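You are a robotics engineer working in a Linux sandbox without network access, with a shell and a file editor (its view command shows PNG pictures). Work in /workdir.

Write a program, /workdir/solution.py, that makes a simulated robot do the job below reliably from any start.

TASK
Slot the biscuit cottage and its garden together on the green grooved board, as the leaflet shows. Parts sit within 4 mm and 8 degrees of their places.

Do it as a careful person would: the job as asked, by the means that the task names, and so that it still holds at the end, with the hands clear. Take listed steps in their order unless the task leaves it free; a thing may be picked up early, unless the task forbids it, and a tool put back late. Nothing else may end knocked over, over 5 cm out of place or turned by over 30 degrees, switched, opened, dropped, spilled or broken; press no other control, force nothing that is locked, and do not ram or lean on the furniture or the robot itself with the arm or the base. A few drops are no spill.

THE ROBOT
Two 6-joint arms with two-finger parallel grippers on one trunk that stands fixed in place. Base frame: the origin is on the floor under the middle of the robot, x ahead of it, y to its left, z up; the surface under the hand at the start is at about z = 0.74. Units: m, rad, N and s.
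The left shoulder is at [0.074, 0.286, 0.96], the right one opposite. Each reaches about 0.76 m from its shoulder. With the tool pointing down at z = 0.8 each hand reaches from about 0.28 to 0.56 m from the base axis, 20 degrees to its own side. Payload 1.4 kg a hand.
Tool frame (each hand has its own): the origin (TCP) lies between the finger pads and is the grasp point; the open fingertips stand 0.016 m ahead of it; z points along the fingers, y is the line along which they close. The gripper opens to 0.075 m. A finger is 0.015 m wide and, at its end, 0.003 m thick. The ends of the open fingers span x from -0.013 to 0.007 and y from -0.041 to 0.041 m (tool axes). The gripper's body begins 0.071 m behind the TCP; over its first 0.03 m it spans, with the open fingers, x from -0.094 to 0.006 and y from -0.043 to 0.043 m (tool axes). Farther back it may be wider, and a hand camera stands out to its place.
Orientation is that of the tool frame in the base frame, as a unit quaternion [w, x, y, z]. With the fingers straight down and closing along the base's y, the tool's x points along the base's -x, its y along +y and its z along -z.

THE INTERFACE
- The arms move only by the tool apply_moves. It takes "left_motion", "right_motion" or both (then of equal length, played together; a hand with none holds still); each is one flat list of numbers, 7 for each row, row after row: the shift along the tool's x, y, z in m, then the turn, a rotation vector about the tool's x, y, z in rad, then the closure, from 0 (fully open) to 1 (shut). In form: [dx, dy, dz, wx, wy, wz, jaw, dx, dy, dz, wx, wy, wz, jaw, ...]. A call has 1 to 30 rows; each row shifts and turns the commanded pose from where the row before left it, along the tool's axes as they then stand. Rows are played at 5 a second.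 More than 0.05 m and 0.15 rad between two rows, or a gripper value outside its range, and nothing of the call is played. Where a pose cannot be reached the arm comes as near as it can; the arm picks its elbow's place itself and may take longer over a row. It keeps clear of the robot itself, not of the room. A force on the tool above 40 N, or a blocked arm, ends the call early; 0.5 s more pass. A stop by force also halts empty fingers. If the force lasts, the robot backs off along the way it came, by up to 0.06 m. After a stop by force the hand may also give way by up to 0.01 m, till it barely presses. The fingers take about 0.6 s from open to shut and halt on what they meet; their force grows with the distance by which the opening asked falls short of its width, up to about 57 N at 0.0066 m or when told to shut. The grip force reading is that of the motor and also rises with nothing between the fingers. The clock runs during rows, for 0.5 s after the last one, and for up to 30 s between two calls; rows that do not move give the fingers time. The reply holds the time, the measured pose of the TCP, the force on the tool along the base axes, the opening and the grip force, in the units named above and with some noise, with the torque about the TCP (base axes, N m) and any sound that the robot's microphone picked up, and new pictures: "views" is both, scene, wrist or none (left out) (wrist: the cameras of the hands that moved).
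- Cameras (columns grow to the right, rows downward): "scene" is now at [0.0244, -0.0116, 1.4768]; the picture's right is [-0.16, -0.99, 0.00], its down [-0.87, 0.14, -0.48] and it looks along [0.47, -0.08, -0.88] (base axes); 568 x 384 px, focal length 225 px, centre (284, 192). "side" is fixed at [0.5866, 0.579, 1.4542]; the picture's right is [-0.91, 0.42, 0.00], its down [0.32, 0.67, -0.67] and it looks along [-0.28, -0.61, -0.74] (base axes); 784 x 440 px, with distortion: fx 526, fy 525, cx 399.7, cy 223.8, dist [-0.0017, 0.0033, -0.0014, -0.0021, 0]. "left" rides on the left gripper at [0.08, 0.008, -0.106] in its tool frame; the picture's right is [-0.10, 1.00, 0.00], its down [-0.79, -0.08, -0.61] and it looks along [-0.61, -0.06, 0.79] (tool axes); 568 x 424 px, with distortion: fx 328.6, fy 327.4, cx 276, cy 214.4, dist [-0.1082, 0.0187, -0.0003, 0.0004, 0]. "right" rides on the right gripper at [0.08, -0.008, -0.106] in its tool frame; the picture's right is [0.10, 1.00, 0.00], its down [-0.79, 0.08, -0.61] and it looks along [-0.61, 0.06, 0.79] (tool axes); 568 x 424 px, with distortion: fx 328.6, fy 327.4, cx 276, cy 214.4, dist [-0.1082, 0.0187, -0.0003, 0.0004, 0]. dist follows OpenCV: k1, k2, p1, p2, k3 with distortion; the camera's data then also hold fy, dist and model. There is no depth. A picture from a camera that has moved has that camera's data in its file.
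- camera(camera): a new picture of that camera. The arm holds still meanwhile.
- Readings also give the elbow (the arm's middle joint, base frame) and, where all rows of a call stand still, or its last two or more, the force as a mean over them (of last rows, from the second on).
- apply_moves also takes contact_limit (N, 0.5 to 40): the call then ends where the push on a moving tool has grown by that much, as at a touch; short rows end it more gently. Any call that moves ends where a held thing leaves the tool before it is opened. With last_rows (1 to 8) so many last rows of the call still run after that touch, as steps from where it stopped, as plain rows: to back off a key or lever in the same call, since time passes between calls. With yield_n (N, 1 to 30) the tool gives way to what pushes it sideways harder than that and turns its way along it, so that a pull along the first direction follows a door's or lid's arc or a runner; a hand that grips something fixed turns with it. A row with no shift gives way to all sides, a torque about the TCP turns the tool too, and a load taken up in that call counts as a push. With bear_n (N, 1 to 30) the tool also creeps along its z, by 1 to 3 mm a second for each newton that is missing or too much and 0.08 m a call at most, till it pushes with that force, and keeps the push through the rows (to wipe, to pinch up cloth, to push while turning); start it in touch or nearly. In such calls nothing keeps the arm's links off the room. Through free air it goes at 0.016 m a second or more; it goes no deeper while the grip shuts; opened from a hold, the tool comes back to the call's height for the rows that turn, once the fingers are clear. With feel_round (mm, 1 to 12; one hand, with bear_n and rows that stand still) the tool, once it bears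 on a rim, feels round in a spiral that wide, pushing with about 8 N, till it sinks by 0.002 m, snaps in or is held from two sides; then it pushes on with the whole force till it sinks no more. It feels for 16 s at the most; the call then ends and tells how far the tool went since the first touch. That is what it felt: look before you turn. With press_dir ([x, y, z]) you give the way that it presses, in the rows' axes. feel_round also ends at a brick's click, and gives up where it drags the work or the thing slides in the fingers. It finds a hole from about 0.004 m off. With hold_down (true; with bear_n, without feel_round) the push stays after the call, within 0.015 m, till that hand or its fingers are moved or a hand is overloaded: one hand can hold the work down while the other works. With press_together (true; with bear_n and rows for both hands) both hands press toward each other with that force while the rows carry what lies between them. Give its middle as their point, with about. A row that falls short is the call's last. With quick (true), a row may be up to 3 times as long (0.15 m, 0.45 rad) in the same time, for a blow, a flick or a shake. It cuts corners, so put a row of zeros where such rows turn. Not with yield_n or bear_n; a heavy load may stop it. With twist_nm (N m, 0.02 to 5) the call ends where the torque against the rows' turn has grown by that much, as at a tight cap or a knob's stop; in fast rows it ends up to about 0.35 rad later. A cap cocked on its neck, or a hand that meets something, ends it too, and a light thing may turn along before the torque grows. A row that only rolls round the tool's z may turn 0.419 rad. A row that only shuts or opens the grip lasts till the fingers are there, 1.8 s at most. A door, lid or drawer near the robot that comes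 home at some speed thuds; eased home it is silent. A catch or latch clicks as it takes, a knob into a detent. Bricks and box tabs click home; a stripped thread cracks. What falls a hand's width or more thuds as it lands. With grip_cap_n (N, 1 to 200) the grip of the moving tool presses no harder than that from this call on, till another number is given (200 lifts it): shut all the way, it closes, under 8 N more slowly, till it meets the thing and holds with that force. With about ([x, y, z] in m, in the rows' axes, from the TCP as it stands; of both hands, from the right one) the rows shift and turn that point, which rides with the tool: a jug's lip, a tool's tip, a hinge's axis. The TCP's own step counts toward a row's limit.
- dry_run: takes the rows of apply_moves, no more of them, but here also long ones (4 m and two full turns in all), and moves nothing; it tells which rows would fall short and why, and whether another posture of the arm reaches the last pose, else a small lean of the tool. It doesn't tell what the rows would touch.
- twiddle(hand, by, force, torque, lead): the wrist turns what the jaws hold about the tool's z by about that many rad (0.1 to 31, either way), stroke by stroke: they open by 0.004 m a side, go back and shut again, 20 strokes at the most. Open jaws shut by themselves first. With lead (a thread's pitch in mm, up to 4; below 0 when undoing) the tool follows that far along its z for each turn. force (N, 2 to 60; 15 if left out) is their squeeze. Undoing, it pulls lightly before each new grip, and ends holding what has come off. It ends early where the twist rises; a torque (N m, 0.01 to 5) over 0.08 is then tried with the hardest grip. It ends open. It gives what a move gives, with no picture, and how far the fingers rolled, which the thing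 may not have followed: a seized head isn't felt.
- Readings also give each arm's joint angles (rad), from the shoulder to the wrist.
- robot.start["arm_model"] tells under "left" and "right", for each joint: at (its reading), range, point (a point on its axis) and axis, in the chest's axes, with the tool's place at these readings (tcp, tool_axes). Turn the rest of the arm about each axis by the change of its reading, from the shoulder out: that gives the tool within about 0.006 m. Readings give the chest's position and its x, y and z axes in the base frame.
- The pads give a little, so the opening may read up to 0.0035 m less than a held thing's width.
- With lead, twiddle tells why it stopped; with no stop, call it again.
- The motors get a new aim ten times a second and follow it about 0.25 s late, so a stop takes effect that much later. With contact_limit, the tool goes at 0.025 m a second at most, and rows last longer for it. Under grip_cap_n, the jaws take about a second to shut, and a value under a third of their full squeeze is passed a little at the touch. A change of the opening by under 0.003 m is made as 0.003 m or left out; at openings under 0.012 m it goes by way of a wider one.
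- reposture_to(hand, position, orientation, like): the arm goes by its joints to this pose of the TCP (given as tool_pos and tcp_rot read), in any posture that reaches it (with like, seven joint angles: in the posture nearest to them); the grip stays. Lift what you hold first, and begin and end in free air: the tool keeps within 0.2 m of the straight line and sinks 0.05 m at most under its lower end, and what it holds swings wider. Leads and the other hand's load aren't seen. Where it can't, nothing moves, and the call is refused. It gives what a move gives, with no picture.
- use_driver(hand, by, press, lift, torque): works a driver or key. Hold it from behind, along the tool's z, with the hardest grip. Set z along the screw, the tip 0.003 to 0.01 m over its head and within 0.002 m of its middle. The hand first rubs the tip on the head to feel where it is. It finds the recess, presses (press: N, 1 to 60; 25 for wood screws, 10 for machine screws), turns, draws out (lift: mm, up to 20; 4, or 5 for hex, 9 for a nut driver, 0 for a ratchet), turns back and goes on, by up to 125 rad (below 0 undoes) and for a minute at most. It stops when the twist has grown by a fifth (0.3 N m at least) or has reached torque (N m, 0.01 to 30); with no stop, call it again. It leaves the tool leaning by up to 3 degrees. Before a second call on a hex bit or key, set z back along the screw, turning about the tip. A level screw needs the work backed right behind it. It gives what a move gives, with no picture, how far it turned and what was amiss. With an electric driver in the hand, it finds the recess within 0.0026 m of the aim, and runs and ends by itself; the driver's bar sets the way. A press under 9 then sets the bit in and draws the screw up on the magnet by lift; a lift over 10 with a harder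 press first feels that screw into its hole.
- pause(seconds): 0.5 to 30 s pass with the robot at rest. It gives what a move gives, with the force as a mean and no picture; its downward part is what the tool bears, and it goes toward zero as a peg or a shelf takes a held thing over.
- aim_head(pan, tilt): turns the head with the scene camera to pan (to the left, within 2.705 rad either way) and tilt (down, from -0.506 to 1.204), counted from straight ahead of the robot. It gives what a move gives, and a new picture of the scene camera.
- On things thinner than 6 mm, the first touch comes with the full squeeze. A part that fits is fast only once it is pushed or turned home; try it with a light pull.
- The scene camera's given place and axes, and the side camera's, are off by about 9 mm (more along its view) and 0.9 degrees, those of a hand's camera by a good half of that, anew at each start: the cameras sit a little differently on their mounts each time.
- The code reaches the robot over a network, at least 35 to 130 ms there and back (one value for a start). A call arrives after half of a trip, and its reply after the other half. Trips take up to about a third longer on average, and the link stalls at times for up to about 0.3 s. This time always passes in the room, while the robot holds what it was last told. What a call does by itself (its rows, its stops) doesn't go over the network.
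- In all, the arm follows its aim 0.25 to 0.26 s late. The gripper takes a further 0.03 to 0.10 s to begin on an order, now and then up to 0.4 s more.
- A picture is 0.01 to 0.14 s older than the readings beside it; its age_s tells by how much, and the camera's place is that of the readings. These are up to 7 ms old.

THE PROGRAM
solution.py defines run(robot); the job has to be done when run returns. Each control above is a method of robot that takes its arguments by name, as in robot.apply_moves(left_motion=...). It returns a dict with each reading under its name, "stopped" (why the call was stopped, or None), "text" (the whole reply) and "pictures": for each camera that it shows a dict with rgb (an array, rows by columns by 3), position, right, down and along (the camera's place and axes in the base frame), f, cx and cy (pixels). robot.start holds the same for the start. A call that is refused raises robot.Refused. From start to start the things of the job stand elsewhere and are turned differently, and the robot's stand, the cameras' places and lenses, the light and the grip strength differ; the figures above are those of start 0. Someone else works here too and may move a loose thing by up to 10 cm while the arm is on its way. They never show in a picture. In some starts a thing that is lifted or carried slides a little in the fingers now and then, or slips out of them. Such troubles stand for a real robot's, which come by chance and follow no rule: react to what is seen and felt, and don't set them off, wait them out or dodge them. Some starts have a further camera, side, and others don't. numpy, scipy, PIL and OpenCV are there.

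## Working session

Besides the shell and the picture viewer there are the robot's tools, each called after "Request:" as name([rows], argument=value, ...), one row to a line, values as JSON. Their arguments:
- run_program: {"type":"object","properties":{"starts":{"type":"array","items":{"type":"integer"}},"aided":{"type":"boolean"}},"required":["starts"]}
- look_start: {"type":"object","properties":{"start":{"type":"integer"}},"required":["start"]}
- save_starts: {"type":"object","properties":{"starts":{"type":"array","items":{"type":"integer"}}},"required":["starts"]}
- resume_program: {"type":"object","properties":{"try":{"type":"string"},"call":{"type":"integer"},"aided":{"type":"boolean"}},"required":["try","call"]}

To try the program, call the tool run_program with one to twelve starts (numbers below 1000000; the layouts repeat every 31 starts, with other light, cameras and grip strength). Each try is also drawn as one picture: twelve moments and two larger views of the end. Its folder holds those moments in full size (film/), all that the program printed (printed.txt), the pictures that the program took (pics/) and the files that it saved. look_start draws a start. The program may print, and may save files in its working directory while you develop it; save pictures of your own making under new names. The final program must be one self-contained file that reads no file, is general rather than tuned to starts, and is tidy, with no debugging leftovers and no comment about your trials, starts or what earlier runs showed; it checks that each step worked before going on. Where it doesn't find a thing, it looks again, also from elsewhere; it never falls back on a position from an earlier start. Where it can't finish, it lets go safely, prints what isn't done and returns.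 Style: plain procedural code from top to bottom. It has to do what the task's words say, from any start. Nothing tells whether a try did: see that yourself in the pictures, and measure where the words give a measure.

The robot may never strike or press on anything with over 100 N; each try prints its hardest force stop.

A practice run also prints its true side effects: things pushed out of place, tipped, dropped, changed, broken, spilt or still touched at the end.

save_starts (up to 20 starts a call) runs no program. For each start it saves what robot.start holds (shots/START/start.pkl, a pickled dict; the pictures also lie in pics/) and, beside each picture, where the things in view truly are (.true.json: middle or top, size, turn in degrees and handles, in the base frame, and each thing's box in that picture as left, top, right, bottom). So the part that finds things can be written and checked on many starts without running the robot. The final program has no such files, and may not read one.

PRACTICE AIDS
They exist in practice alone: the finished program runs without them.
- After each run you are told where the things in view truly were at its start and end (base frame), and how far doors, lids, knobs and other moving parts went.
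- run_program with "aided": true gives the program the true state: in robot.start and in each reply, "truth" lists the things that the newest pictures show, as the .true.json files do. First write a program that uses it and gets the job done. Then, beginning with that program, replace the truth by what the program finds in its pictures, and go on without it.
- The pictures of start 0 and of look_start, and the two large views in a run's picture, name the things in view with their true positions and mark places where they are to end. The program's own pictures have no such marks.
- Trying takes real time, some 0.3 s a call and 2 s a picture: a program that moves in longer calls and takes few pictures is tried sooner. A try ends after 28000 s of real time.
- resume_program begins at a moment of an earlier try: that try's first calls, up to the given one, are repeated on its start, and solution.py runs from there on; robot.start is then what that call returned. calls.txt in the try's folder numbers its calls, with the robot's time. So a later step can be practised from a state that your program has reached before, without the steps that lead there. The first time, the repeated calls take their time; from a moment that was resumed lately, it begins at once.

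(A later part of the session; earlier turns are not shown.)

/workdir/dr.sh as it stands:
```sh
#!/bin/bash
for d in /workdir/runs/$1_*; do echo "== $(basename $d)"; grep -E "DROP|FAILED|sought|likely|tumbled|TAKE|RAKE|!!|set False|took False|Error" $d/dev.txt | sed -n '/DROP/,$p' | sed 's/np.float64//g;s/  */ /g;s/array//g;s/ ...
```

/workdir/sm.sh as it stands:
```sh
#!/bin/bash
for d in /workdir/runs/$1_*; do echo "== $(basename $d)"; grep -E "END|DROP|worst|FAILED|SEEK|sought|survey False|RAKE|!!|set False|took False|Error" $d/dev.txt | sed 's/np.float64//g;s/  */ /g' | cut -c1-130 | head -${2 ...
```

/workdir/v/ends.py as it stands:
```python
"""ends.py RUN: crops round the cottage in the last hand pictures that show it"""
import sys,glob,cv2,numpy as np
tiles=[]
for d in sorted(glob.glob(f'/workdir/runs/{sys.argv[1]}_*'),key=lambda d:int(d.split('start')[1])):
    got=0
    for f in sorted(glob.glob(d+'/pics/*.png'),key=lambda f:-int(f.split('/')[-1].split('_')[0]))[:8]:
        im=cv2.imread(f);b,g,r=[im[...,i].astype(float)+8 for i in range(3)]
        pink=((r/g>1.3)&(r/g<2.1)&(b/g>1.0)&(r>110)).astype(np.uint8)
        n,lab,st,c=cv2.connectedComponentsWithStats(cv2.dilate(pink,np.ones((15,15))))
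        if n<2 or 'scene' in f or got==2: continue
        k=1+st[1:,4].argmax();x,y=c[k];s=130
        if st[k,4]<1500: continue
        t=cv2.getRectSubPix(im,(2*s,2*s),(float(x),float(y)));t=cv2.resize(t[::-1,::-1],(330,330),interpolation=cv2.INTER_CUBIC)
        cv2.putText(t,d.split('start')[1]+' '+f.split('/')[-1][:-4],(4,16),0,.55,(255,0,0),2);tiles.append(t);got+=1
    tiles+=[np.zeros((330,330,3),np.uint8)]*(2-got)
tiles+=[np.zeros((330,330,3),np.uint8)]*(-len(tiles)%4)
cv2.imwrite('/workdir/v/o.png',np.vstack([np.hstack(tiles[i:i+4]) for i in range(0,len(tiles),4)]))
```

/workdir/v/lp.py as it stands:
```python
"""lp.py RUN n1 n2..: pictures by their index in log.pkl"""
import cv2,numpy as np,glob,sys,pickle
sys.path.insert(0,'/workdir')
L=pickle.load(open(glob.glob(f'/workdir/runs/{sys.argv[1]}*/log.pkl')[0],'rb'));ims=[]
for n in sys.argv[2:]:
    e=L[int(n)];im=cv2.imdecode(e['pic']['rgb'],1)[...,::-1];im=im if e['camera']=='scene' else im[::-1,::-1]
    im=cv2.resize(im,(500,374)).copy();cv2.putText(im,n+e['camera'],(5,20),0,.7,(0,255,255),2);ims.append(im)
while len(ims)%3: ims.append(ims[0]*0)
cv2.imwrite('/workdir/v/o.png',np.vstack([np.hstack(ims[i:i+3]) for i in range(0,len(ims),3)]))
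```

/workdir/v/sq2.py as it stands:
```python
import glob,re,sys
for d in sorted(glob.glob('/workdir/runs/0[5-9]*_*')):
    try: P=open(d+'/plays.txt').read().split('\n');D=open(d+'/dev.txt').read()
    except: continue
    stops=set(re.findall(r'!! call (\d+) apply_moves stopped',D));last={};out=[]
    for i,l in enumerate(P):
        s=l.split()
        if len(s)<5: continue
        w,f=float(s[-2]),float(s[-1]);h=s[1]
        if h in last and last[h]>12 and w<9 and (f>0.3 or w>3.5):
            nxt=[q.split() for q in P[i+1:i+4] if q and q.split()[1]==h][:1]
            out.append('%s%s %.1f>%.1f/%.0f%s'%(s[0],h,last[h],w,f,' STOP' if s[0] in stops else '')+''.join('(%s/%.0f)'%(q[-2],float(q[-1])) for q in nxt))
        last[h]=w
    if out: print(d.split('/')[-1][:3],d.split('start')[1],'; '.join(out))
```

Request:
run_program(starts=[150,156,157,158,159,160,161,162])

```text
start 150: the program ran to its end; ended at 1664 s after 887 calls; force stops 0; side effects: none; picture: runs/073_start150/film.png
truly, at the start (base frame, m): grooved board middle [0.408, 0.004, 0.747], turned -163.0 degrees; wall biscuit middle [0.492, 0.274, 0.778], turned -79.0 degrees; wall biscuit middle [0.451, 0.266, 0.778], turned -79.0 degrees; gable biscuit middle [0.574, 0.29, 0.807], turned -79.0 degrees; gable biscuit middle [0.533, 0.282, 0.807], turned -79.0 degrees; cleft tree biscuit middle [0.519, -0.347, 0.784], turned -90.0 degrees; pointed tree biscuit middle [0.563, -0.255, 0.793], turned -90.0 degrees; frog biscuit middle [0.518, -0.255, 0.775], turned -90.0 degrees; toadstool biscuit middle [0.474, -0.347, 0.772], turned -90.0 degrees; fence biscuit middle [0.429, -0.347, 0.767], turned -90.0 degrees; fence biscuit middle [0.428, -0.255, 0.767], turned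 -90.0 degrees; fence biscuit middle [0.384, -0.348, 0.767], turned -90.0 degrees; fence biscuit middle [0.383, -0.256, 0.767], turned -90.0 degrees; gate biscuit middle [0.473, -0.255, 0.771], turned -90.0 degrees; roof biscuit middle [0.365, 0.245, 0.744], turned -93.0 degrees; roof biscuit middle [0.286, 0.233, 0.744], turned -91.0 degrees
truly, at the end (base frame, m): grooved board middle [0.317, -0.041, 0.747], turned -152.0 degrees; wall biscuit middle [0.341, -0.067, 0.775], turned -62.0 degrees; wall biscuit middle [0.405, -0.033, 0.775], turned -62.0 degrees; gable biscuit middle [0.39, -0.08, 0.804], turned -151.0 degrees; gable biscuit middle [0.357, -0.019, 0.804], turned -151.0 degrees; cleft tree biscuit middle [0.271, -0.128, 0.781], turned -151.0 degrees; pointed tree biscuit middle [0.271, -0.128, 0.79], turned -61.0 degrees; frog biscuit middle [0.245, -0.04, 0.772], turned 29.0 degrees; toadstool biscuit middle [0.366, 0.046, 0.769], turned 29.0 degrees; fence biscuit middle [0.182, -0.07, 0.764], turned -62.0 degrees; fence biscuit middle [0.336, 0.074, 0.764], turned 29.0 degrees; fence biscuit middle [0.413, 0.057, 0.764], turned -62.0 degrees; fence biscuit middle [0.209, 0.005, 0.764], turned 29.0 degrees; gate biscuit middle [0.273, 0.039, 0.768], turned 28.0 degrees; roof biscuit middle [0.34, -0.068, 0.824], turned 119.0 degrees; roof biscuit middle [0.407, -0.032, 0.824], turned -61.0 degrees

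start 156: the program ran to its end; ended at 1267 s after 718 calls; force stops 0; side effects: none; picture: runs/073_start156/film.png
truly, at the start (base frame, m): grooved board middle [0.421, 0.026, 0.747], turned 5.0 degrees; wall biscuit middle [0.493, 0.27, 0.778], turned -102.0 degrees; wall biscuit middle [0.452, 0.279, 0.778], turned -102.0 degrees; gable biscuit middle [0.575, 0.253, 0.807], turned -102.0 degrees; gable biscuit middle [0.534, 0.262, 0.807], turned -102.0 degrees; cleft tree biscuit middle [0.509, -0.353, 0.784], turned -93.0 degrees; pointed tree biscuit middle [0.558, -0.264, 0.793], turned -93.0 degrees; frog biscuit middle [0.513, -0.262, 0.775], turned -93.0 degrees; toadstool biscuit middle [0.464, -0.351, 0.772], turned -93.0 degrees; fence biscuit middle [0.419, -0.349, 0.767], turned -93.0 degrees; fence biscuit middle [0.423, -0.257, 0.767], turned -93.0 degrees; fence biscuit middle [0.374, -0.347, 0.767], turned -93.0 degrees; fence biscuit middle [0.378, -0.255, 0.767], turned -93.0 degrees; gate biscuit middle [0.468, -0.259, 0.771], turned -93.0 degrees; roof biscuit middle [0.359, 0.244, 0.744], turned -85.0 degrees; roof biscuit middle [0.263, 0.27, 0.744], turned -91.0 degrees
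truly, at the end (base frame, m): grooved board middle [0.426, 0.027, 0.747], turned 5.0 degrees; wall biscuit middle [0.414, 0.061, 0.775], turned -85.0 degrees; wall biscuit middle [0.342, 0.054, 0.775], turned -85.0 degrees; gable biscuit middle [0.375, 0.093, 0.804], turned -175.0 degrees; gable biscuit middle [0.381, 0.023, 0.804], turned -175.0 degrees; cleft tree biscuit middle [0.503, 0.088, 0.781], turned 5.0 degrees; pointed tree biscuit middle [0.503, 0.088, 0.79], turned -85.0 degrees; frog biscuit middle [0.491, -0.003, 0.772], turned 5.0 degrees; toadstool biscuit middle [0.346, -0.033, 0.769], turned 5.0 degrees; fence biscuit middle [0.298, -0.024, 0.764], turned 94.0 degrees; fence biscuit middle [0.505, -0.059, 0.764], turned -175.0 degrees; fence biscuit middle [0.361, -0.071, 0.764], turned -175.0 degrees; fence biscuit middle [0.561, -0.002, 0.764], turned -86.0 degrees; gate biscuit middle [0.433, -0.065, 0.768], turned -175.0 degrees; roof biscuit middle [0.416, 0.061, 0.824], turned -85.0 degrees; roof biscuit middle [0.34, 0.055, 0.824], turned 95.0 degrees

start 157: the program ran to its end; ended at 1239 s after 654 calls; force stops 0; side effects: none; picture: runs/073_start157/film.png
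truly, at the start (base frame, m): grooved board middle [0.424, -0.014, 0.747], turned -94.0 degrees; wall biscuit middle [0.487, 0.223, 0.778], turned -89.0 degrees; wall biscuit middle [0.445, 0.223, 0.778], turned -89.0 degrees; gable biscuit middle [0.571, 0.225, 0.807], turned -89.0 degrees; gable biscuit middle [0.529, 0.224, 0.807], turned -89.0 degrees; cleft tree biscuit middle [0.515, -0.322, 0.784], turned -89.0 degrees; pointed tree biscuit middle [0.558, -0.229, 0.793], turned -89.0 degrees; frog biscuit middle [0.513, -0.23, 0.775], turned -89.0 degrees; toadstool biscuit middle [0.47, -0.323, 0.772], turned -89.0 degrees; fence biscuit middle [0.425, -0.324, 0.767], turned -89.0 degrees; fence biscuit middle [0.423, -0.232, 0.767], turned -89.0 degrees; fence biscuit middle [0.38, -0.325, 0.767], turned -89.0 degrees; fence biscuit middle [0.378, -0.233, 0.767], turned -89.0 degrees; gate biscuit middle [0.468, -0.231, 0.771], turned -89.0 degrees; roof biscuit middle [0.366, 0.224, 0.744], turned -100.0 degrees; roof biscuit middle [0.252, 0.252, 0.744], turned -93.0 degrees
truly, at the end (base frame, m): grooved board middle [0.424, -0.014, 0.747], turned -94.0 degrees; wall biscuit middle [0.464, 0.064, 0.775], turned 176.0 degrees; wall biscuit middle [0.459, -0.008, 0.775], turned 176.0 degrees; gable biscuit middle [0.427, 0.03, 0.804], turned -94.0 degrees; gable biscuit middle [0.497, 0.026, 0.804], turned -94.0 degrees; cleft tree biscuit middle [0.474, -0.1, 0.781], turned -94.0 degrees; pointed tree biscuit middle [0.473, -0.099, 0.79], turned -4.0 degrees; frog biscuit middle [0.385, -0.073, 0.772], turned -94.0 degrees; toadstool biscuit middle [0.377, 0.074, 0.769], turned -94.0 degrees; fence biscuit middle [0.393, 0.12, 0.764], turned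 -4.0 degrees; fence biscuit middle [0.327, -0.08, 0.764], turned -94.0 degrees; fence biscuit middle [0.376, -0.143, 0.764], turned -4.0 degrees; fence biscuit middle [0.337, 0.063, 0.764], turned -94.0 degrees; gate biscuit middle [0.332, -0.008, 0.768], turned -93.0 degrees; roof biscuit middle [0.465, 0.066, 0.824], turned 176.0 degrees; roof biscuit middle [0.46, -0.01, 0.824], turned 176.0 degrees

start 158: the program ran to its end; ended at 1146 s after 655 calls; force stops 0; side effects: none; picture: runs/073_start158/film.png
truly, at the start (base frame, m): grooved board middle [0.361, -0.009, 0.747], turned -13.0 degrees; wall biscuit middle [0.448, 0.263, 0.778], turned -90.0 degrees; wall biscuit middle [0.406, 0.263, 0.778], turned -90.0 degrees; gable biscuit middle [0.532, 0.264, 0.807], turned -90.0 degrees; gable biscuit middle [0.49, 0.264, 0.807], turned -90.0 degrees; cleft tree biscuit middle [0.46, -0.336, 0.784], turned -90.0 degrees; pointed tree biscuit middle [0.505, -0.244, 0.793], turned -90.0 degrees; frog biscuit middle [0.46, -0.244, 0.775], turned -90.0 degrees; toadstool biscuit middle [0.415, -0.336, 0.772], turned -90.0 degrees; fence biscuit middle [0.37, -0.336, 0.767], turned -90.0 degrees; fence biscuit middle [0.37, -0.244, 0.767], turned -90.0 degrees; fence biscuit middle [0.325, -0.336, 0.767], turned -90.0 degrees; fence biscuit middle [0.325, -0.244, 0.767], turned -90.0 degrees; gate biscuit middle [0.415, -0.244, 0.771], turned -90.0 degrees; roof biscuit middle [0.324, 0.278, 0.744], turned -83.0 degrees; roof biscuit middle [0.216, 0.29, 0.744], turned -85.0 degrees
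truly, at the end (base frame, m): grooved board middle [0.361, -0.01, 0.747], turned -13.0 degrees; wall biscuit middle [0.361, 0.026, 0.775], turned -103.0 degrees; wall biscuit middle [0.291, 0.042, 0.775], turned -103.0 degrees; gable biscuit middle [0.334, 0.068, 0.804], turned 167.0 degrees; gable biscuit middle [0.318, 0.0, 0.804], turned 167.0 degrees; cleft tree biscuit middle [0.454, 0.026, 0.781], turned -13.0 degrees; pointed tree biscuit middle [0.454, 0.026, 0.79], turned -103.0 degrees; frog biscuit middle [0.414, -0.058, 0.772], turned -13.0 degrees; toadstool biscuit middle [0.266, -0.043, 0.769], turned -12.0 degrees; fence biscuit middle [0.224, -0.02, 0.764], turned 77.0 degrees; fence biscuit middle [0.481, -0.078, 0.764], turned -103.0 degrees; fence biscuit middle [0.411, -0.115, 0.764], turned -12.0 degrees; fence biscuit middle [0.271, -0.084, 0.764], turned -13.0 degrees; gate biscuit middle [0.341, -0.099, 0.768], turned -13.0 degrees; roof biscuit middle [0.363, 0.026, 0.824], turned -103.0 degrees; roof biscuit middle [0.289, 0.042, 0.824], turned 77.0 degrees

start 159: the program ran to its end; ended at 1441 s after 873 calls; force stops 0; side effects: none; picture: runs/073_start159/film.png
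truly, at the start (base frame, m): grooved board middle [0.517, -0.008, 0.747], turned -91.0 degrees; wall biscuit middle [0.599, 0.257, 0.778], turned -94.0 degrees; wall biscuit middle [0.557, 0.26, 0.778], turned -94.0 degrees; gable biscuit middle [0.683, 0.251, 0.807], turned -94.0 degrees; gable biscuit middle [0.641, 0.254, 0.807], turned -94.0 degrees; cleft tree biscuit middle [0.564, -0.339, 0.784], turned -80.0 degrees; pointed tree biscuit middle [0.592, -0.24, 0.793], turned -80.0 degrees; frog biscuit middle [0.548, -0.248, 0.775], turned -80.0 degrees; toadstool biscuit middle [0.519, -0.346, 0.772], turned -80.0 degrees; fence biscuit middle [0.475, -0.354, 0.767], turned -80.0 degrees; fence biscuit middle [0.459, -0.263, 0.767], turned -80.0 degrees; fence biscuit middle [0.431, -0.362, 0.767], turned -80.0 degrees; fence biscuit middle [0.415, -0.271, 0.767], turned -80.0 degrees; gate biscuit middle [0.503, -0.256, 0.771], turned -80.0 degrees; roof biscuit middle [0.469, 0.242, 0.744], turned -83.0 degrees; roof biscuit middle [0.377, 0.213, 0.744], turned -92.0 degrees
truly, at the end (base frame, m): grooved board middle [0.517, -0.008, 0.747], turned -91.0 degrees; wall biscuit middle [0.553, 0.072, 0.775], turned 179.0 degrees; wall biscuit middle [0.552, 0.0, 0.775], turned 179.0 degrees; gable biscuit middle [0.518, 0.036, 0.804], turned -91.0 degrees; gable biscuit middle [0.588, 0.035, 0.804], turned -91.0 degrees; cleft tree biscuit middle [0.571, -0.091, 0.781], turned -91.0 degrees; pointed tree biscuit middle [0.571, -0.09, 0.79], turned -1.0 degrees; frog biscuit middle [0.481, -0.07, 0.772], turned -91.0 degrees; toadstool biscuit middle [0.465, 0.078, 0.769], turned -91.0 degrees; fence biscuit middle [0.424, -0.08, 0.764], turned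 -91.0 degrees; fence biscuit middle [0.475, -0.14, 0.764], turned 180.0 degrees; fence biscuit middle [0.426, 0.064, 0.764], turned -91.0 degrees; fence biscuit middle [0.479, 0.124, 0.764], turned -1.0 degrees; gate biscuit middle [0.425, -0.008, 0.768], turned -91.0 degrees; roof biscuit middle [0.554, 0.074, 0.824], turned 179.0 degrees; roof biscuit middle [0.553, -0.002, 0.824], turned 179.0 degrees

start 160: the program ran to its end; ended at 1364 s after 713 calls; force stops 0; side effects: none; picture: runs/073_start160/film.png
truly, at the start (base frame, m): grooved board middle [0.374, -0.005, 0.747], turned -86.0 degrees; wall biscuit middle [0.429, 0.265, 0.778], turned -82.0 degrees; wall biscuit middle [0.388, 0.259, 0.778], turned -82.0 degrees; gable biscuit middle [0.513, 0.276, 0.807], turned -82.0 degrees; gable biscuit middle [0.471, 0.27, 0.807], turned -82.0 degrees; cleft tree biscuit middle [0.481, -0.346, 0.784], turned -94.0 degrees; pointed tree biscuit middle [0.533, -0.258, 0.793], turned -94.0 degrees; frog biscuit middle [0.488, -0.254, 0.775], turned -94.0 degrees; toadstool biscuit middle [0.437, -0.343, 0.772], turned -94.0 degrees; fence biscuit middle [0.392, -0.34, 0.767], turned -94.0 degrees; fence biscuit middle [0.398, -0.248, 0.767], turned -94.0 degrees; fence biscuit middle [0.347, -0.337, 0.767], turned -94.0 degrees; fence biscuit middle [0.353, -0.245, 0.767], turned -94.0 degrees; gate biscuit middle [0.443, -0.251, 0.771], turned -94.0 degrees; roof biscuit middle [0.309, 0.233, 0.744], turned -99.0 degrees; roof biscuit middle [0.223, 0.228, 0.744], turned -87.0 degrees
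truly, at the end (base frame, m): grooved board middle [0.373, 0.023, 0.747], turned -86.0 degrees; wall biscuit middle [0.407, 0.033, 0.775], turned -176.0 degrees; wall biscuit middle [0.402, 0.105, 0.775], turned -176.0 degrees; gable biscuit middle [0.44, 0.071, 0.804], turned -86.0 degrees; gable biscuit middle [0.37, 0.067, 0.804], turned -86.0 degrees; cleft tree biscuit middle [0.434, -0.056, 0.781], turned -86.0 degrees; pointed tree biscuit middle [0.433, -0.057, 0.79], turned 4.0 degrees; frog biscuit middle [0.342, -0.042, 0.772], turned -86.0 degrees; toadstool biscuit middle [0.315, 0.104, 0.769], turned 94.0 degrees; fence biscuit middle [0.286, -0.055, 0.764], turned -86.0 degrees; fence biscuit middle [0.277, 0.088, 0.764], turned -87.0 degrees; fence biscuit middle [0.342, -0.112, 0.764], turned 4.0 degrees; fence biscuit middle [0.325, 0.152, 0.764], turned 4.0 degrees; gate biscuit middle [0.282, 0.016, 0.768], turned 94.0 degrees; roof biscuit middle [0.408, 0.031, 0.824], turned -177.0 degrees; roof biscuit middle [0.403, 0.107, 0.824], turned -177.0 degrees

start 161: the program ran to its end; ended at 1528 s after 854 calls; force stops 0; side effects: none; picture: runs/073_start161/film.png
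truly, at the start (base frame, m): grooved board middle [0.387, -0.078, 0.747], turned 95.0 degrees; wall biscuit middle [0.543, 0.194, 0.778], turned -92.0 degrees; wall biscuit middle [0.501, 0.195, 0.778], turned -92.0 degrees; gable biscuit middle [0.627, 0.191, 0.807], turned -92.0 degrees; gable biscuit middle [0.585, 0.192, 0.807], turned -92.0 degrees; cleft tree biscuit middle [0.553, -0.415, 0.784], turned -97.0 degrees; pointed tree biscuit middle [0.608, -0.329, 0.793], turned -97.0 degrees; frog biscuit middle [0.564, -0.323, 0.775], turned -97.0 degrees; toadstool biscuit middle [0.508, -0.41, 0.772], turned -97.0 degrees; fence biscuit middle [0.464, -0.405, 0.767], turned -97.0 degrees; fence biscuit middle [0.474, -0.313, 0.767], turned -97.0 degrees; fence biscuit middle [0.419, -0.399, 0.767], turned -97.0 degrees; fence biscuit middle [0.429, -0.308, 0.767], turned -97.0 degrees; gate biscuit middle [0.519, -0.318, 0.771], turned -97.0 degrees; roof biscuit middle [0.412, 0.216, 0.744], turned -83.0 degrees; roof biscuit middle [0.319, 0.239, 0.744], turned -89.0 degrees
truly, at the end (base frame, m): grooved board middle [0.39, -0.094, 0.747], turned 96.0 degrees; wall biscuit middle [0.356, -0.106, 0.775], turned -174.0 degrees; wall biscuit middle [0.363, -0.177, 0.775], turned -174.0 degrees; gable biscuit middle [0.394, -0.138, 0.804], turned -84.0 degrees; gable biscuit middle [0.325, -0.145, 0.804], turned -84.0 degrees; cleft tree biscuit middle [0.327, -0.018, 0.781], turned -84.0 degrees; pointed tree biscuit middle [0.327, -0.019, 0.79], turned 6.0 degrees; frog biscuit middle [0.418, -0.029, 0.772], turned -85.0 degrees; toadstool biscuit middle [0.451, -0.173, 0.769], turned -84.0 degrees; fence biscuit middle [0.416, 0.042, 0.764],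 turned 6.0 degrees; fence biscuit middle [0.443, -0.221, 0.764], turned -174.0 degrees; fence biscuit middle [0.474, -0.013, 0.764], turned -84.0 degrees; fence biscuit middle [0.488, -0.156, 0.764], turned -84.0 degrees; gate biscuit middle [0.481, -0.084, 0.768], turned -84.0 degrees; roof biscuit middle [0.355, -0.104, 0.824], turned -174.0 degrees; roof biscuit middle [0.364, -0.179, 0.824], turned -174.0 degrees

start 162: the program ran to its end; ended at 1240 s after 698 calls; force stops 0; side effects: none; picture: runs/073_start162/film.png
truly, at the start (base frame, m): grooved board middle [0.467, -0.034, 0.747], turned -86.0 degrees; wall biscuit middle [0.538, 0.221, 0.778], turned -84.0 degrees; wall biscuit middle [0.496, 0.217, 0.778], turned -84.0 degrees; gable biscuit middle [0.622, 0.23, 0.807], turned -84.0 degrees; gable biscuit middle [0.58, 0.225, 0.807], turned -84.0 degrees; cleft tree biscuit middle [0.583, -0.357, 0.784], turned -82.0 degrees; pointed tree biscuit middle [0.616, -0.26, 0.793], turned -82.0 degrees; frog biscuit middle [0.571, -0.266, 0.775], turned -82.0 degrees; toadstool biscuit middle [0.539, -0.363, 0.772], turned -82.0 degrees; fence biscuit middle [0.494, -0.369, 0.767], turned -82.0 degrees; fence biscuit middle [0.482, -0.278, 0.767], turned -82.0 degrees; fence biscuit middle [0.45, -0.375, 0.767], turned -82.0 degrees; fence biscuit middle [0.438, -0.284, 0.767], turned -82.0 degrees; gate biscuit middle [0.527, -0.272, 0.771], turned -82.0 degrees; roof biscuit middle [0.414, 0.269, 0.744], turned -81.0 degrees; roof biscuit middle [0.322, 0.199, 0.744], turned -81.0 degrees
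truly, at the end (base frame, m): grooved board middle [0.467, -0.034, 0.747], turned -86.0 degrees; wall biscuit middle [0.497, 0.048, 0.775], turned -176.0 degrees; wall biscuit middle [0.502, -0.024, 0.775], turned -176.0 degrees; gable biscuit middle [0.464, 0.01, 0.804], turned -86.0 degrees; gable biscuit middle [0.534, 0.014, 0.804], turned -86.0 degrees; cleft tree biscuit middle [0.527, -0.113, 0.781], turned -86.0 degrees; pointed tree biscuit middle [0.527, -0.113, 0.79], turned 3.0 degrees; frog biscuit middle [0.436, -0.099, 0.772], turned -86.0 degrees; toadstool biscuit middle [0.409, 0.047, 0.769], turned -86.0 degrees; fence biscuit middle [0.419, 0.095, 0.764], turned 3.0 degrees; fence biscuit middle [0.38, -0.112, 0.764], turned -87.0 degrees; fence biscuit middle [0.435, -0.169, 0.764], turned -176.0 degrees; fence biscuit middle [0.371, 0.031, 0.764], turned -87.0 degrees; gate biscuit middle [0.375, -0.04, 0.768], turned -87.0 degrees; roof biscuit middle [0.496, 0.05, 0.824], turned 4.0 degrees; roof biscuit middle [0.502, -0.026, 0.824], turned -176.0 degrees
```

```bash
cd /workdir; ls runs/073_start150; ./sm.sh 073 24; python3 v/sq2.py | grep '^073' | sed 's/[0-9]*[lr] [0-9.]*>0.0[^;]*; //g'; python3 v/ends.py 073
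```

```text
calls.txt
dev.txt
film
film.png
lens.pkl
log.pkl
pics
plays.txt
printed.txt
solution.py
steps.pkl
== 073_start150
 686 RAKE board [408.2 5.4 740. ] [ -0.1 -0. -162.3] way [-0.95 -0.3 ] 40.0 call 323
1021 set False frog 7 misfit [20.1 2.6] pre -4.8/4.2/-1 call 505 t 859.1
1279 RAKE gumdrop 1 [ 470.2 -427.1 740. ] [0. 0. 0.] way [-1. 0.] 150.0 call 576
1991 RAKE board [370.3 -4.6 740. ] [ -0.2 0.1 -160.5] way [-0.94 -0.33] 80.0 call 782
2262 RAKE board [313.5 -38.7 740.2] [ -0.2 0. -150.7] way [0.87 0.49] 70.0 call 877
2304 END t 1664.5 cpu 484 open {}
2304 worst (((1.1151162474277103), (0.40070787192605434)), 'gumdrop 1')
== 073_start156
 366 !! call 160 apply_moves None ['left hand out of reach, approached as far as the arm can: row 6 (row 6: the arm would meet the
 370 !! call 162 apply_moves None ['left hand out of reach, approached as far as the arm can: row 2 (row 2: the arm would meet the
 373 !! call 164 apply_moves None ['left hand out of reach, approached as far as the arm can: row 2 (row 2: the arm would meet the
 378 !! call 166 apply_moves None ['left hand out of reach, approached as far as the arm can: row 2 (row 2: the arm would meet the
 382 !! call 168 apply_moves None ['left hand out of reach, approached as far as the arm can: row 2 (row 2: the arm would meet the
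 386 !! call 170 apply_moves None ['left hand out of reach, approached as far as the arm can: row 2 (row 2: the arm would meet the
 390 !! call 172 apply_moves None ['left hand out of reach, approached as far as the arm can: row 2 (row 2: the arm would meet the
 394 !! call 174 apply_moves None ['left hand out of reach, approached as far as the arm can: row 2 (row 2: the arm would meet the
 397 !! call 176 apply_moves None ['left hand out of reach, approached as far as the arm can: row 2 (row 2: the arm would meet the
 401 !! call 178 apply_moves None ['left hand out of reach, approached as far as the arm can: row 2 (row 2: the arm would meet the
 405 !! call 180 apply_moves None ['left hand out of reach, approached as far as the arm can: row 2 (row 2: the arm would meet the
 409 !! call 182 apply_moves None ['left hand out of reach, approached as far as the arm can: row 2 (row 2: the arm would meet the
 413 !! call 184 apply_moves None ['left hand out of reach, approached as far as the arm can: row 2 (row 2: the arm would meet the
 417 !! call 186 apply_moves None ['left hand out of reach, approached as far as the arm can: row 2 (row 2: the arm would meet the
 421 !! call 188 apply_moves None ['left hand out of reach, approached as far as the arm can: row 2 (row 2: the arm would meet the
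 424 !! call 190 apply_moves None ['left hand out of reach, approached as far as the arm can: row 2 (row 2: the arm would meet the
 428 !! call 192 apply_moves None ['left hand out of reach, approached as far as the arm can: row 2 (row 2: the arm would meet the
 432 !! call 194 apply_moves None ['left hand out of reach, approached as far as the arm can: row 2 (row 2: the arm would meet the
 435 !! call 196 apply_moves None ['left hand out of reach, approached as far as the arm can: row 2 (row 2: the arm would meet the
 440 !! call 198 apply_moves None ['left hand out of reach, approached as far as the arm can: row 2 (row 2: the arm would meet the
 443 !! call 200 apply_moves None ['left hand out of reach, approached as far as the arm can: row 2 (row 2: the arm would meet the
 447 !! call 202 apply_moves None ['left hand out of reach, approached as far as the arm can: row 2 (row 2: the arm would meet the
 450 !! call 204 apply_moves None ['left hand out of reach, approached as far as the arm can: row 2 (row 2: the arm would meet the
 455 !! call 206 apply_moves None ['left hand out of reach, approached as far as the arm can: row 2 (row 2: the arm would meet the
== 073_start157
 103 SEEK board [420. -7. 740.] call 18
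 121 sought True board [421. -8. 740.]
 485 !! call 200 apply_moves None ['right hand out of reach, approached as far as the arm can: row 24 (row 24: the arm would meet 
 492 !! call 201 apply_moves None ['the right forearm leant on something, up to 6 N']
 910 !! call 437 apply_moves stopped in row 5 (right hand): the held thing left the tool; the commanded pose is now the measured o
 911 SEEK gumdrop 1 [ 492. -400. 760.] call 438
 928 sought True gumdrop 1 [ 491. -404. 740.]
1455 END t 1239.2 cpu 178 open {}
1455 worst (((0.9395115205828263), (0.3416934555255048)), 'gumdrop 2')
== 073_start158
 627 RAKE roof 1 [215.6 278.2 740. ] [ 0. -0. 94.5] way [1. 0.08] 80.0 call 288
1396 END t 1146.2 cpu 148 open {}
1396 worst (((0.9653810245815238), (6.390703049385637)), 'gumdrop 1')
== 073_start159
1320 set False fence 2 misfit [23.6 1.4] pre 10.1/1.5/1 call 657 t 1122.6
1411 set False fence 2 misfit [23.6 0.4] pre 12.1/2.1/0 call 694 t 1178.0
1561 set False fence 2 misfit [21.8 0.5] pre 8.1/1.1/1 call 754 t 1269.3
1803 END t 1441.4 cpu 165 open {}
1803 worst (((0.9313516264299095), (0.8247365213427738)), 'gable 4')
== 073_start160
 633 SEEK roof 1 [302. 232. 740.] call 275
 646 sought True roof 1 [308. 333. 740.]
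 646 took False 0.0752 0.0 call 281
 702 RAKE roof 2 [215.2 227. 740. ] [-0. -0. 93.5] way [1. 0.06] 80.0 call 309
 788 RAKE board [367.5 -7.7 740. ] [ -0. 0. -85.1] way [-0.09 1. ] 40.0 call 352
1550 set False fence 2 misfit [22.5 11.9] pre call 665 t 1245.2
1602 set False fence 2 misfit [18. 7.2] pre 10.1/1.4/2 call 682 t 1282.7
1703 END t 1364.3 cpu 210 open {}
1703 worst (((1.2646343679472223), (0.8312913715140453)), 'gumdrop 2')
== 073_start161
1336 set False fence 3 misfit [20. 27.6] pre 1.0/7.9/0 call 628 t 1091.2
1436 set False fence 3 misfit [23.7 8.8] pre 8.5/1.3/0 call 663 t 1158.2
1713 set False fence 4 misfit [17.7 20.8] pre 0.1/9.0/1 call 772 t 1331.1
1739 !! call 775 apply_moves None ['left hand out of reach, approached as far as the arm can: row 24 (row 24: the arm would meet t
1760 set False fence 4 misfit [91.5 80.9] pre call 780 t 1364.7
1970 END t 1527.5 cpu 162 open {}
1970 worst (((1.2929904051104972), (0.6054183027360649)), 'roof 1')
== 073_start162
1283 set False fence 1 misfit [23.4 0.7] pre 9.3/1.1/0 call 617 t 1093.2
1489 END t 1239.9 cpu 140 open {}
1489 worst (((2.9616825237023625), (1.2932025902730968)), 'gumdrop 2')
073 150 579r 32.0>8.2/0(8.2/0)
073 156 584r 23.9>7.7/11(7.7/11); 614r 23.9>7.7/10(7.7/10)
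073 157 536r 24.1>7.6/9(7.6/9)
073 158 539r 24.1>7.9/10(7.9/9)
073 159 548r 24.0>7.8/9(7.8/8)
073 160 505r 24.0>7.6/8(7.6/9); 590r 24.0>8.0/9(8.0/9)
073 161 813r 23.9>7.7/10(7.7/10)
073 162 559r 24.1>7.6/9(7.6/9)
```

View /workdir/v/o.png

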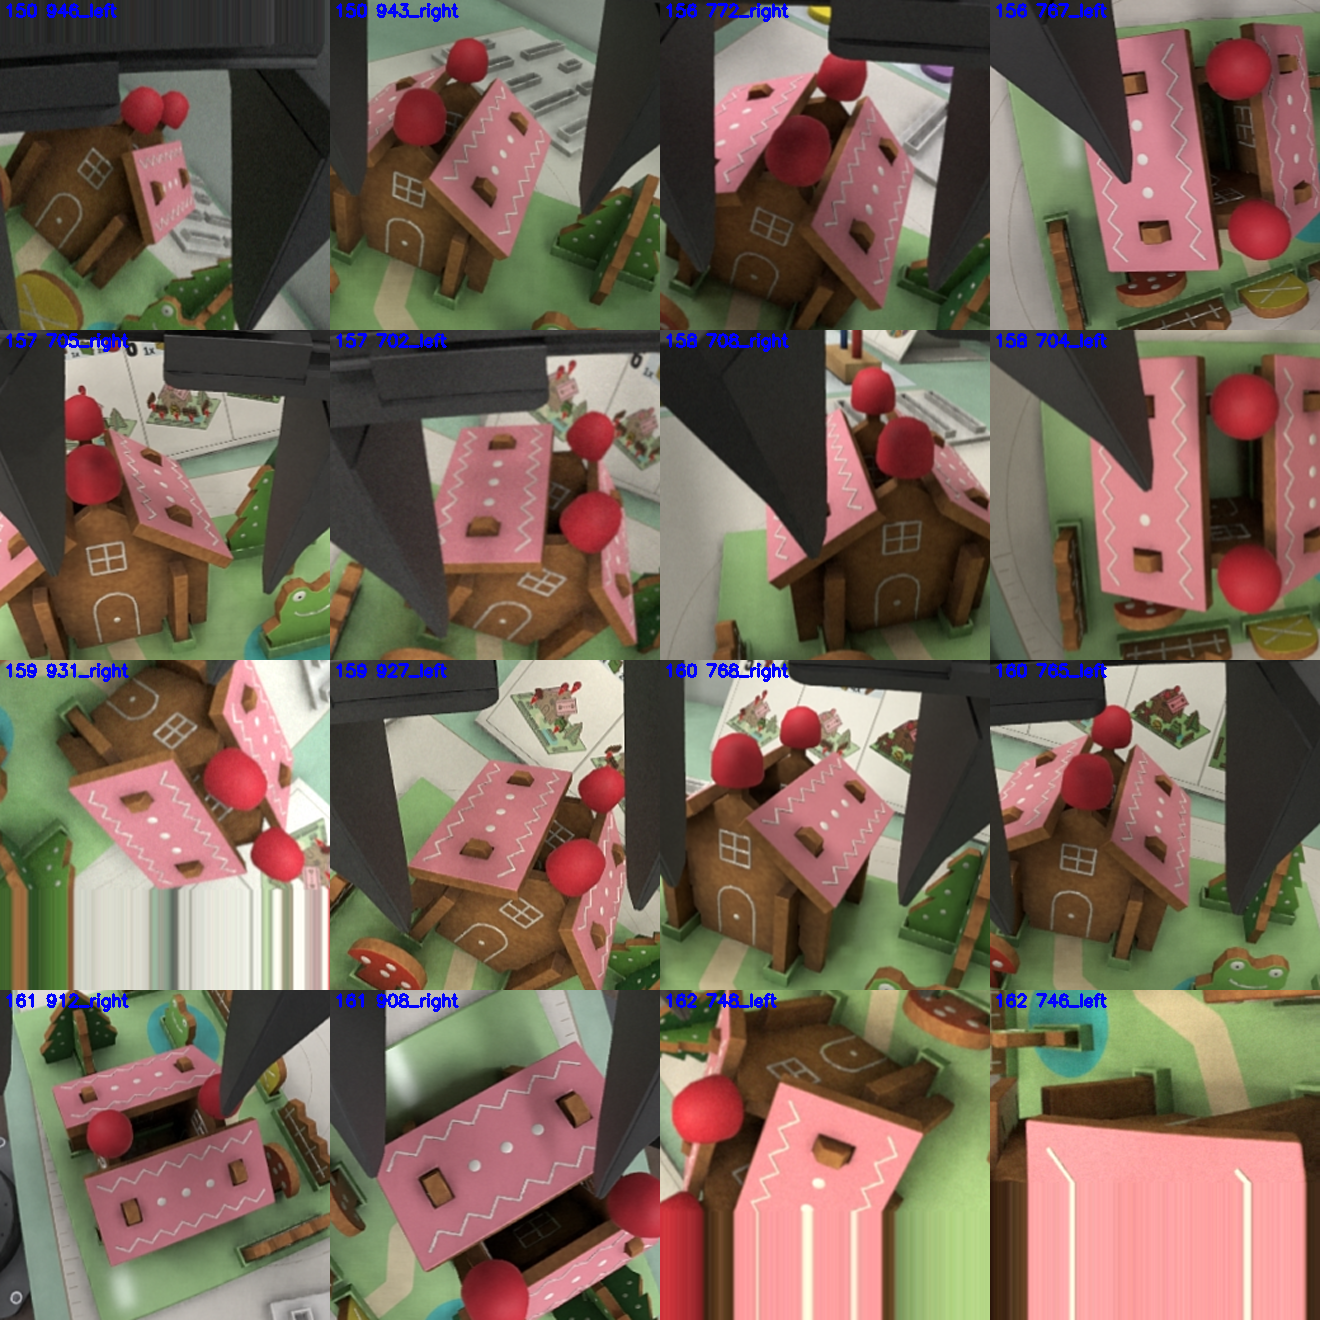

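```bash
cd /workdir; c() { awk -v a=$2 -v b=$3 '$1>=a && $1<=b' runs/073_start$1/dev.txt | sed 's/np.float64//g;s/  */ /g' | grep -v "reach True" | cut -c1-${4:-230}; }; c 156 335 376 330; echo ...; c 156 455 520 150 | grep -v "!!" | grep -v " pic " | head -30; echo; c 159 1270 1440 170| grep -v " pic .* board"
```

```text
 337 travel left True [0.362 0.182 0.933] lead [ 0.4 -1.4 0.6] [-0. -0.1 0.1] call 139
 337 watch left True dist 333.0
 338 pic 42 left board 0.82 rel 2.9 own [-1. 0. -0.] [-0. 0. 0.3] 
 338 pic 42 left pointed tree 9 0.8 rel 6.6 own [-0.6 -0.1 -2.7] [-0.5 0.5 0.5] 
 339 pic 43 right board 0.74 rel 1.5 own [-0. -0.1 -0. ] [ 0. 0. -0.] 
 339 pic 43 right pointed tree 9 0.83 rel 2.2 own [-1.4 -1.3 0.5] [-1.1 1.5 0.1] 
 341 pic 44 right board 0.86 rel 1.7 own [-0. 0.1 -0. ] [0. 0. 0.] 
 342 pic 45 right board 0.8 rel 0.8 own [ 0. -0. -0.] [0. 0. 0.] 
 344 pic 46 right board 0.91 rel 0.4 own [-0. -0. 0.] [ 0. -0. 0.] 
 344 line True 76.2/4.4/-2 78.0/2.9/-0 73.8/1.6/-4 74.1/0.7/-5
 366 !! call 160 apply_moves None ['left hand out of reach, approached as far as the arm can: row 6 (row 6: the arm would meet the other arm; short by 0.009 m and 0.0 rad)']
 366 travel left False [0.371 0.171 0.962] lead [0. 0. 0.] [0. 0. 0.] call 160
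 370 !! call 162 apply_moves None ['left hand out of reach, approached as far as the arm can: row 2 (row 2: the arm would meet the other arm; short by 0.01 m and 0.0 rad)']
 370 travel left False [0.371 0.171 0.962] lead [0. 0. 0.] [0. 0. 0.] call 162
 373 !! call 164 apply_moves None ['left hand out of reach, approached as far as the arm can: row 2 (row 2: the arm would meet the other arm; short by 0.01 m and 0.0 rad)']
 373 travel left False [0.371 0.171 0.963] lead [0. 0. 0.] [0. 0. 0.] call 164
...
 455 travel left False [0.371 0.171 0.964] lead [0. 0. 0.] [0. 0. 0.] call 206
 458 travel left False [0.371 0.171 0.964] lead [0. 0. 0.] [0. 0. 0.] call 208
 460 lower False 74.1/0.7/-5 69.8/0.5/-5 69.9/2.5/0 64.5/0.6/0 61.4/0.8/3 57.0/1.2/3 50.4/1.6/2 41.4/0.5/-1 37.9/1.4/1 35.5/0.9/4 30.3/0.7/4 24.6/0.7/
 463 travel left False [0.371 0.171 0.964] lead [0. 0. 0.] [0. 0. 0.] call 211
 468 travel left False [0.371 0.171 0.964] lead [-0. -0.1 0. ] [0. 0. 0.] call 212
 472 travel left False [0.371 0.171 0.964] lead [-0. -0.1 0. ] [0. 0. 0.] call 213
 472 travel left False [0.371 0.171 0.964] lead [-0. -0.1 0. ] [0. 0. 0.] call 213
 472 travel left False [0.371 0.171 0.964] lead [-0. -0.1 0. ] [0. 0. 0.] call 213
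 472 travel left False [0.371 0.171 0.964] lead [-0. -0.1 0. ] [0. 0. 0.] call 213
 473 travel left False [0.371 0.171 0.964] lead [-0. -0.1 0. ] [0. 0. 0.] call 213
 490 travel left True [0.326 0.344 1.151] lead [ 1. -0.8 1.6] [ 0.2 -0.5 0.3] call 216
 495 travel left True [0.443 0.242 0.939] lead [-1.3 -0.7 0. ] [ 0.3 0.2 -0.1] call 218
 495 watch left True dist 324.0
 501 line True 12.9/0.8/0 85.7/2.2/-7 86.1/0.6/0 78.8/0.6/0

1278 line False 9.7/0.7/1 21.7/2.5/-4 20.6/1.6/-0 16.2/0.9/-0 15.6/1.2/1 15.0/1.0/1 9.0/2.0/-4 9.2/2.6/-8 12.4/3.3/-8 14.1/2.6/-7
1285 travel left True [0.374 0.173 0.855] lead [-2.4 2.4 1.6] [-0.1 -0. -0.1] call 637
1285 watch left True dist 278.0
1288 pic 174 left fence 2 0.48 rel 3.2 own [-0.4 -2.4 0.5] [-2.9 0.1 0.5] 
1290 pic 175 right fence 2 0.23 rel 0.0 own [0. 0. 0.] [0. 0. 0.] 
1305 line True 15.1/4.6/-7 15.2/2.5/-6 16.1/1.6/-4 18.0/0.9/-1 18.5/1.1/2 15.1/1.7/0 12.3/0.7/-1
1313 lower False 12.3/0.7/-1 10.1/0.8/2 8.7/2.2/6 9.1/2.6/11
1320 set False fence 2 misfit [23.6 1.4] pre 10.1/1.5/1 call 657 t 1122.6
1330 travel left True [0.343 0.331 1.151] lead [-0.3 -1.8 -0.5] [-0.3 -0.3 0.5] call 659
1334 travel right True [0.42 0.057 0.805] lead [-2. 3. 3.2] [-0.2 0.2 -0.2] call 660
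1342 travel left True [0.323 0.171 0.882] lead [0.5 2.2 2. ] [-0.3 0.2 -0. ] call 661
1342 watch left True dist 311.0
1344 pic 182 left fence 2 0.3 rel 0.0 own [0. 0. 0.] [0. 0. 0.] 
1347 pic 183 right fence 2 0.37 rel 0.0 own [0. 0. 0.] [0. 0. 0.] 
1352 travel left True [0.289 0.142 0.954] lead [ 1.1 -0.9 1. ] [ 0.1 -0.4 0.2] call 664
1352 watch left True dist 369.0
1354 pic 184 left fence 2 0.36 rel 0.0 own [0. 0. 0.] [0. 0. 0.] 
1357 pic 185 right fence 2 0.35 rel 0.0 own [0. 0. 0.] [0. 0. 0.] 
1364 travel left True [0.299 0.164 0.888] lead [1.5 2.1 2.1] [-0.3 0.2 -0. ] call 667
1364 watch left True dist 326.0
1366 pic 186 left fence 2 0.42 rel 0.0 own [0. 0. 0.] [0. 0. 0.] 
1368 pic 187 right fence 2 0.36 rel 0.0 own [0. 0. 0.] [0. 0. 0.] 
1375 travel left True [0.325 0.154 0.897] lead [-1.2 0.4 0.9] [-0. -0.2 0. ] call 670
1375 watch left True dist 318.0
1377 pic 188 left fence 2 0.49 rel 3.2 own [-0.3 -2.3 -1.6] [-2.8 0.2 -0. ] 
1379 pic 189 right fence 2 0.19 rel 0.0 own [0. 0. 0.] [0. 0. 0.] 
1398 line True 19.3/7.6/1 13.4/2.6/-2 11.6/1.0/-3 11.7/1.0/-4 12.0/1.2/-5 12.0/0.9/-6 12.2/1.7/-6 13.1/2.5/-7 13.8/2.2/-6
1405 lower False 13.8/2.2/-6 11.7/0.8/-3 11.1/0.5/2 11.3/0.7/8
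1411 set False fence 2 misfit [23.6 0.4] pre 12.1/2.1/0 call 694 t 1178.0
1422 travel left True [0.344 0.33 1.15 ] lead [-0.8 -0.6 -1.8] [-0.4 -0.1 0.2] call 696
1428 travel right True [0.422 0.055 0.807] lead [-1.7 4.1 3.2] [-0.3 0.1 -0.2] call 697
1435 travel left True [0.345 0.187 0.861] lead [0.7 2.3 1.6] [-0.2 0.2 -0.2] call 698
1435 watch left True dist 301.0
1436 pic 198 left fence 2 0.47 rel 2.7 own [-0. 0.7 -1.1] [ 0.5 0.1 -0.1] 
1438 pic 199 right fence 2 0.47 rel 1.2 own [ 0.2 1.1 -0.3] [0.4 0.3 0. ] 
```

```bash
cd /workdir; c() { awk -v a=$2 -v b=$3 '$1>=a && $1<=b' runs/073_start$1/dev.txt | sed 's/np.float64//g;s/  */ /g' | grep -v "reach True" | grep -v "travel\|pic .* board" | cut -c1-${4:-170}; }; c 159 1205 1280; echo ...; c 159 1440 1680 | grep -v watch; python3 v/lp.py 073_start159 174 175 182 184 186 188
```

```text
1221 line True 20.0/10.5/2 9.2/3.8/-5 12.4/2.0/-6 12.6/1.8/-6 12.7/1.7/-6 14.1/1.5/-5 17.3/0.7/-2 17.4/0.8/-0 17.3/0.5/1
1228 lower False 17.3/0.5/1 12.9/0.7/2 9.3/1.6/3 8.9/1.6/9
1251 watch left True dist 336.0
1253 pic 164 left fence 2 0.46 rel 2.8 own [-0. 2.7 -0.5] [4.1 0.2 0.3] 
1256 pic 165 right fence 2 0.44 rel 0.0 own [0. 0. 0.] [0. 0. 0.] 
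1278 line False 9.7/0.7/1 21.7/2.5/-4 20.6/1.6/-0 16.2/0.9/-0 15.6/1.2/1 15.0/1.0/1 9.0/2.0/-4 9.2/2.6/-8 12.4/3.3/-8 14.1/2.6/-7
...
1441 line True 19.8/5.5/2 15.4/0.8/1
1449 lower False 15.4/0.8/1 11.1/1.0/2 9.5/2.0/6 9.2/2.5/11
1464 pic 201 left fence 2 0.47 rel 1.5 own [-0. -0.3 -0.2] [-0.3 0.1 0.1] 
1466 pic 202 right fence 2 0.34 rel 0.0 own [0. 0. 0.] [0. 0. 0.] 
1478 line True 10.5/2.1/1 21.7/2.0/-6 24.3/1.3/2 16.2/1.0/2 13.1/1.9/1 12.5/0.3/0
1482 lower False 12.5/0.3/0 9.7/0.2/3 9.5/1.1/8
1501 pic 207 left fence 2 0.45 rel 0.0 own [0. 0. 0.] [0. 0. 0.] 
1504 pic 208 right fence 2 0.47 rel 1.4 own [-0.1 1.3 -0.3] [0.2 0.3 0. ] 
1511 line True 9.6/3.1/-0 21.3/4.3/-5 23.7/0.6/2 15.7/0.6/2
1518 lower False 15.7/0.6/2 10.6/0.6/2 9.4/0.6/6 9.0/0.8/11
1539 pic 211 left fence 2 0.53 rel 2.0 own [0.1 2.3 0.1] [ 4. -0.1 -0.1] 
1541 pic 212 right fence 2 0.4 rel 0.0 own [0. 0. 0.] [0. 0. 0.] 
1549 line True 9.1/2.4/-0 22.9/5.2/-5 21.2/1.5/0 17.2/0.5/2 15.8/0.4/1
1556 lower False 15.8/0.4/1 11.2/0.6/2 7.6/0.7/4 7.0/0.5/9
1561 set False fence 2 misfit [21.8 0.5] pre 8.1/1.1/1 call 754 t 1269.3
1572 pic 216 left fence 2 0.54 rel 0.8 own [0.1 0.7 0. ] [ 1.2 -0.1 0.3] 
1574 pic 217 right fence 2 0.49 rel 1.3 own [-0.2 -1.3 -0. ] [-2.7 0.3 -0.1] 
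1579 line True 22.5/5.9/2 14.6/2.6/1 14.0/0.3/1
1589 lower True 14.0/0.3/1 10.9/0.7/4 7.4/0.8/5 3.7/0.5/7 0.3/0.8/9
1594 pic 220 left fence 2 0.44 rel 0.0 own [0. 0. 0.] [0. 0. 0.] 
1596 pic 221 left fence 2 0.48 rel 1.4 own [-0. 0.1 -0.3] [0.1 0. 0.1] 
1600 pic 222 right fence 2 0.41 rel 0.0 own [0. 0. 0.] [0. 0. 0.] 
1606 pic 223 left fence 2 0.53 rel 0.3 own [ 0.1 -0.2 -0.2] [0.3 0. 0.2] 
1606 set True fence 2 misfit [0.4 0.4] pre 0.4/2.0/1 call 773 t 1294.4
1607 TAKE fence 4 right edge-7 at [-0. -1. 31.] tilt 0 cost 0.2 to board [ 72. -92.] call 773
1614 pic 224 right garden rack 0.67 rel 3.1 own [ 0.2 -0.8 -0. ] [ 0. -0. 0.] 
1625 squeezed 66.8 10.0
1629 took True 0.0668 10.1 call 787
1648 pic 225 left fence 4 0.47 rel 1.6 own [ 0.1 0. -0.7] [0.4 0. 0.3] 
1650 pic 226 right fence 4 0.4 rel 0.0 own [0. 0. 0.] [0. 0. 0.] 
1656 line True 22.4/5.9/2 14.4/1.2/1 14.3/0.7/2
1662 lower True 14.3/0.7/2 9.3/0.9/2 4.3/0.3/3 0.1/0.4/4
1666 pic 229 left fence 4 0.43 rel 0.0 own [0. 0. 0.] [0. 0. 0.] 
1669 pic 230 left fence 4 0.42 rel 0.0 own [0. 0. 0.] [0. 0. 0.] 
1672 pic 231 right fence 4 0.47 rel 1.0 own [-0.6 -0.6 -0.5] [-1. 0.2 -0.1] 
1680 pic 232 left fence 4 0.58 rel 0.4 own [ 0.3 -0.2 0.1] [0.3 0.1 0.4] 
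1680 set True fence 4 misfit [0.5 0.5] pre -0.1/1.4/0 call 805 t 1342.9
```

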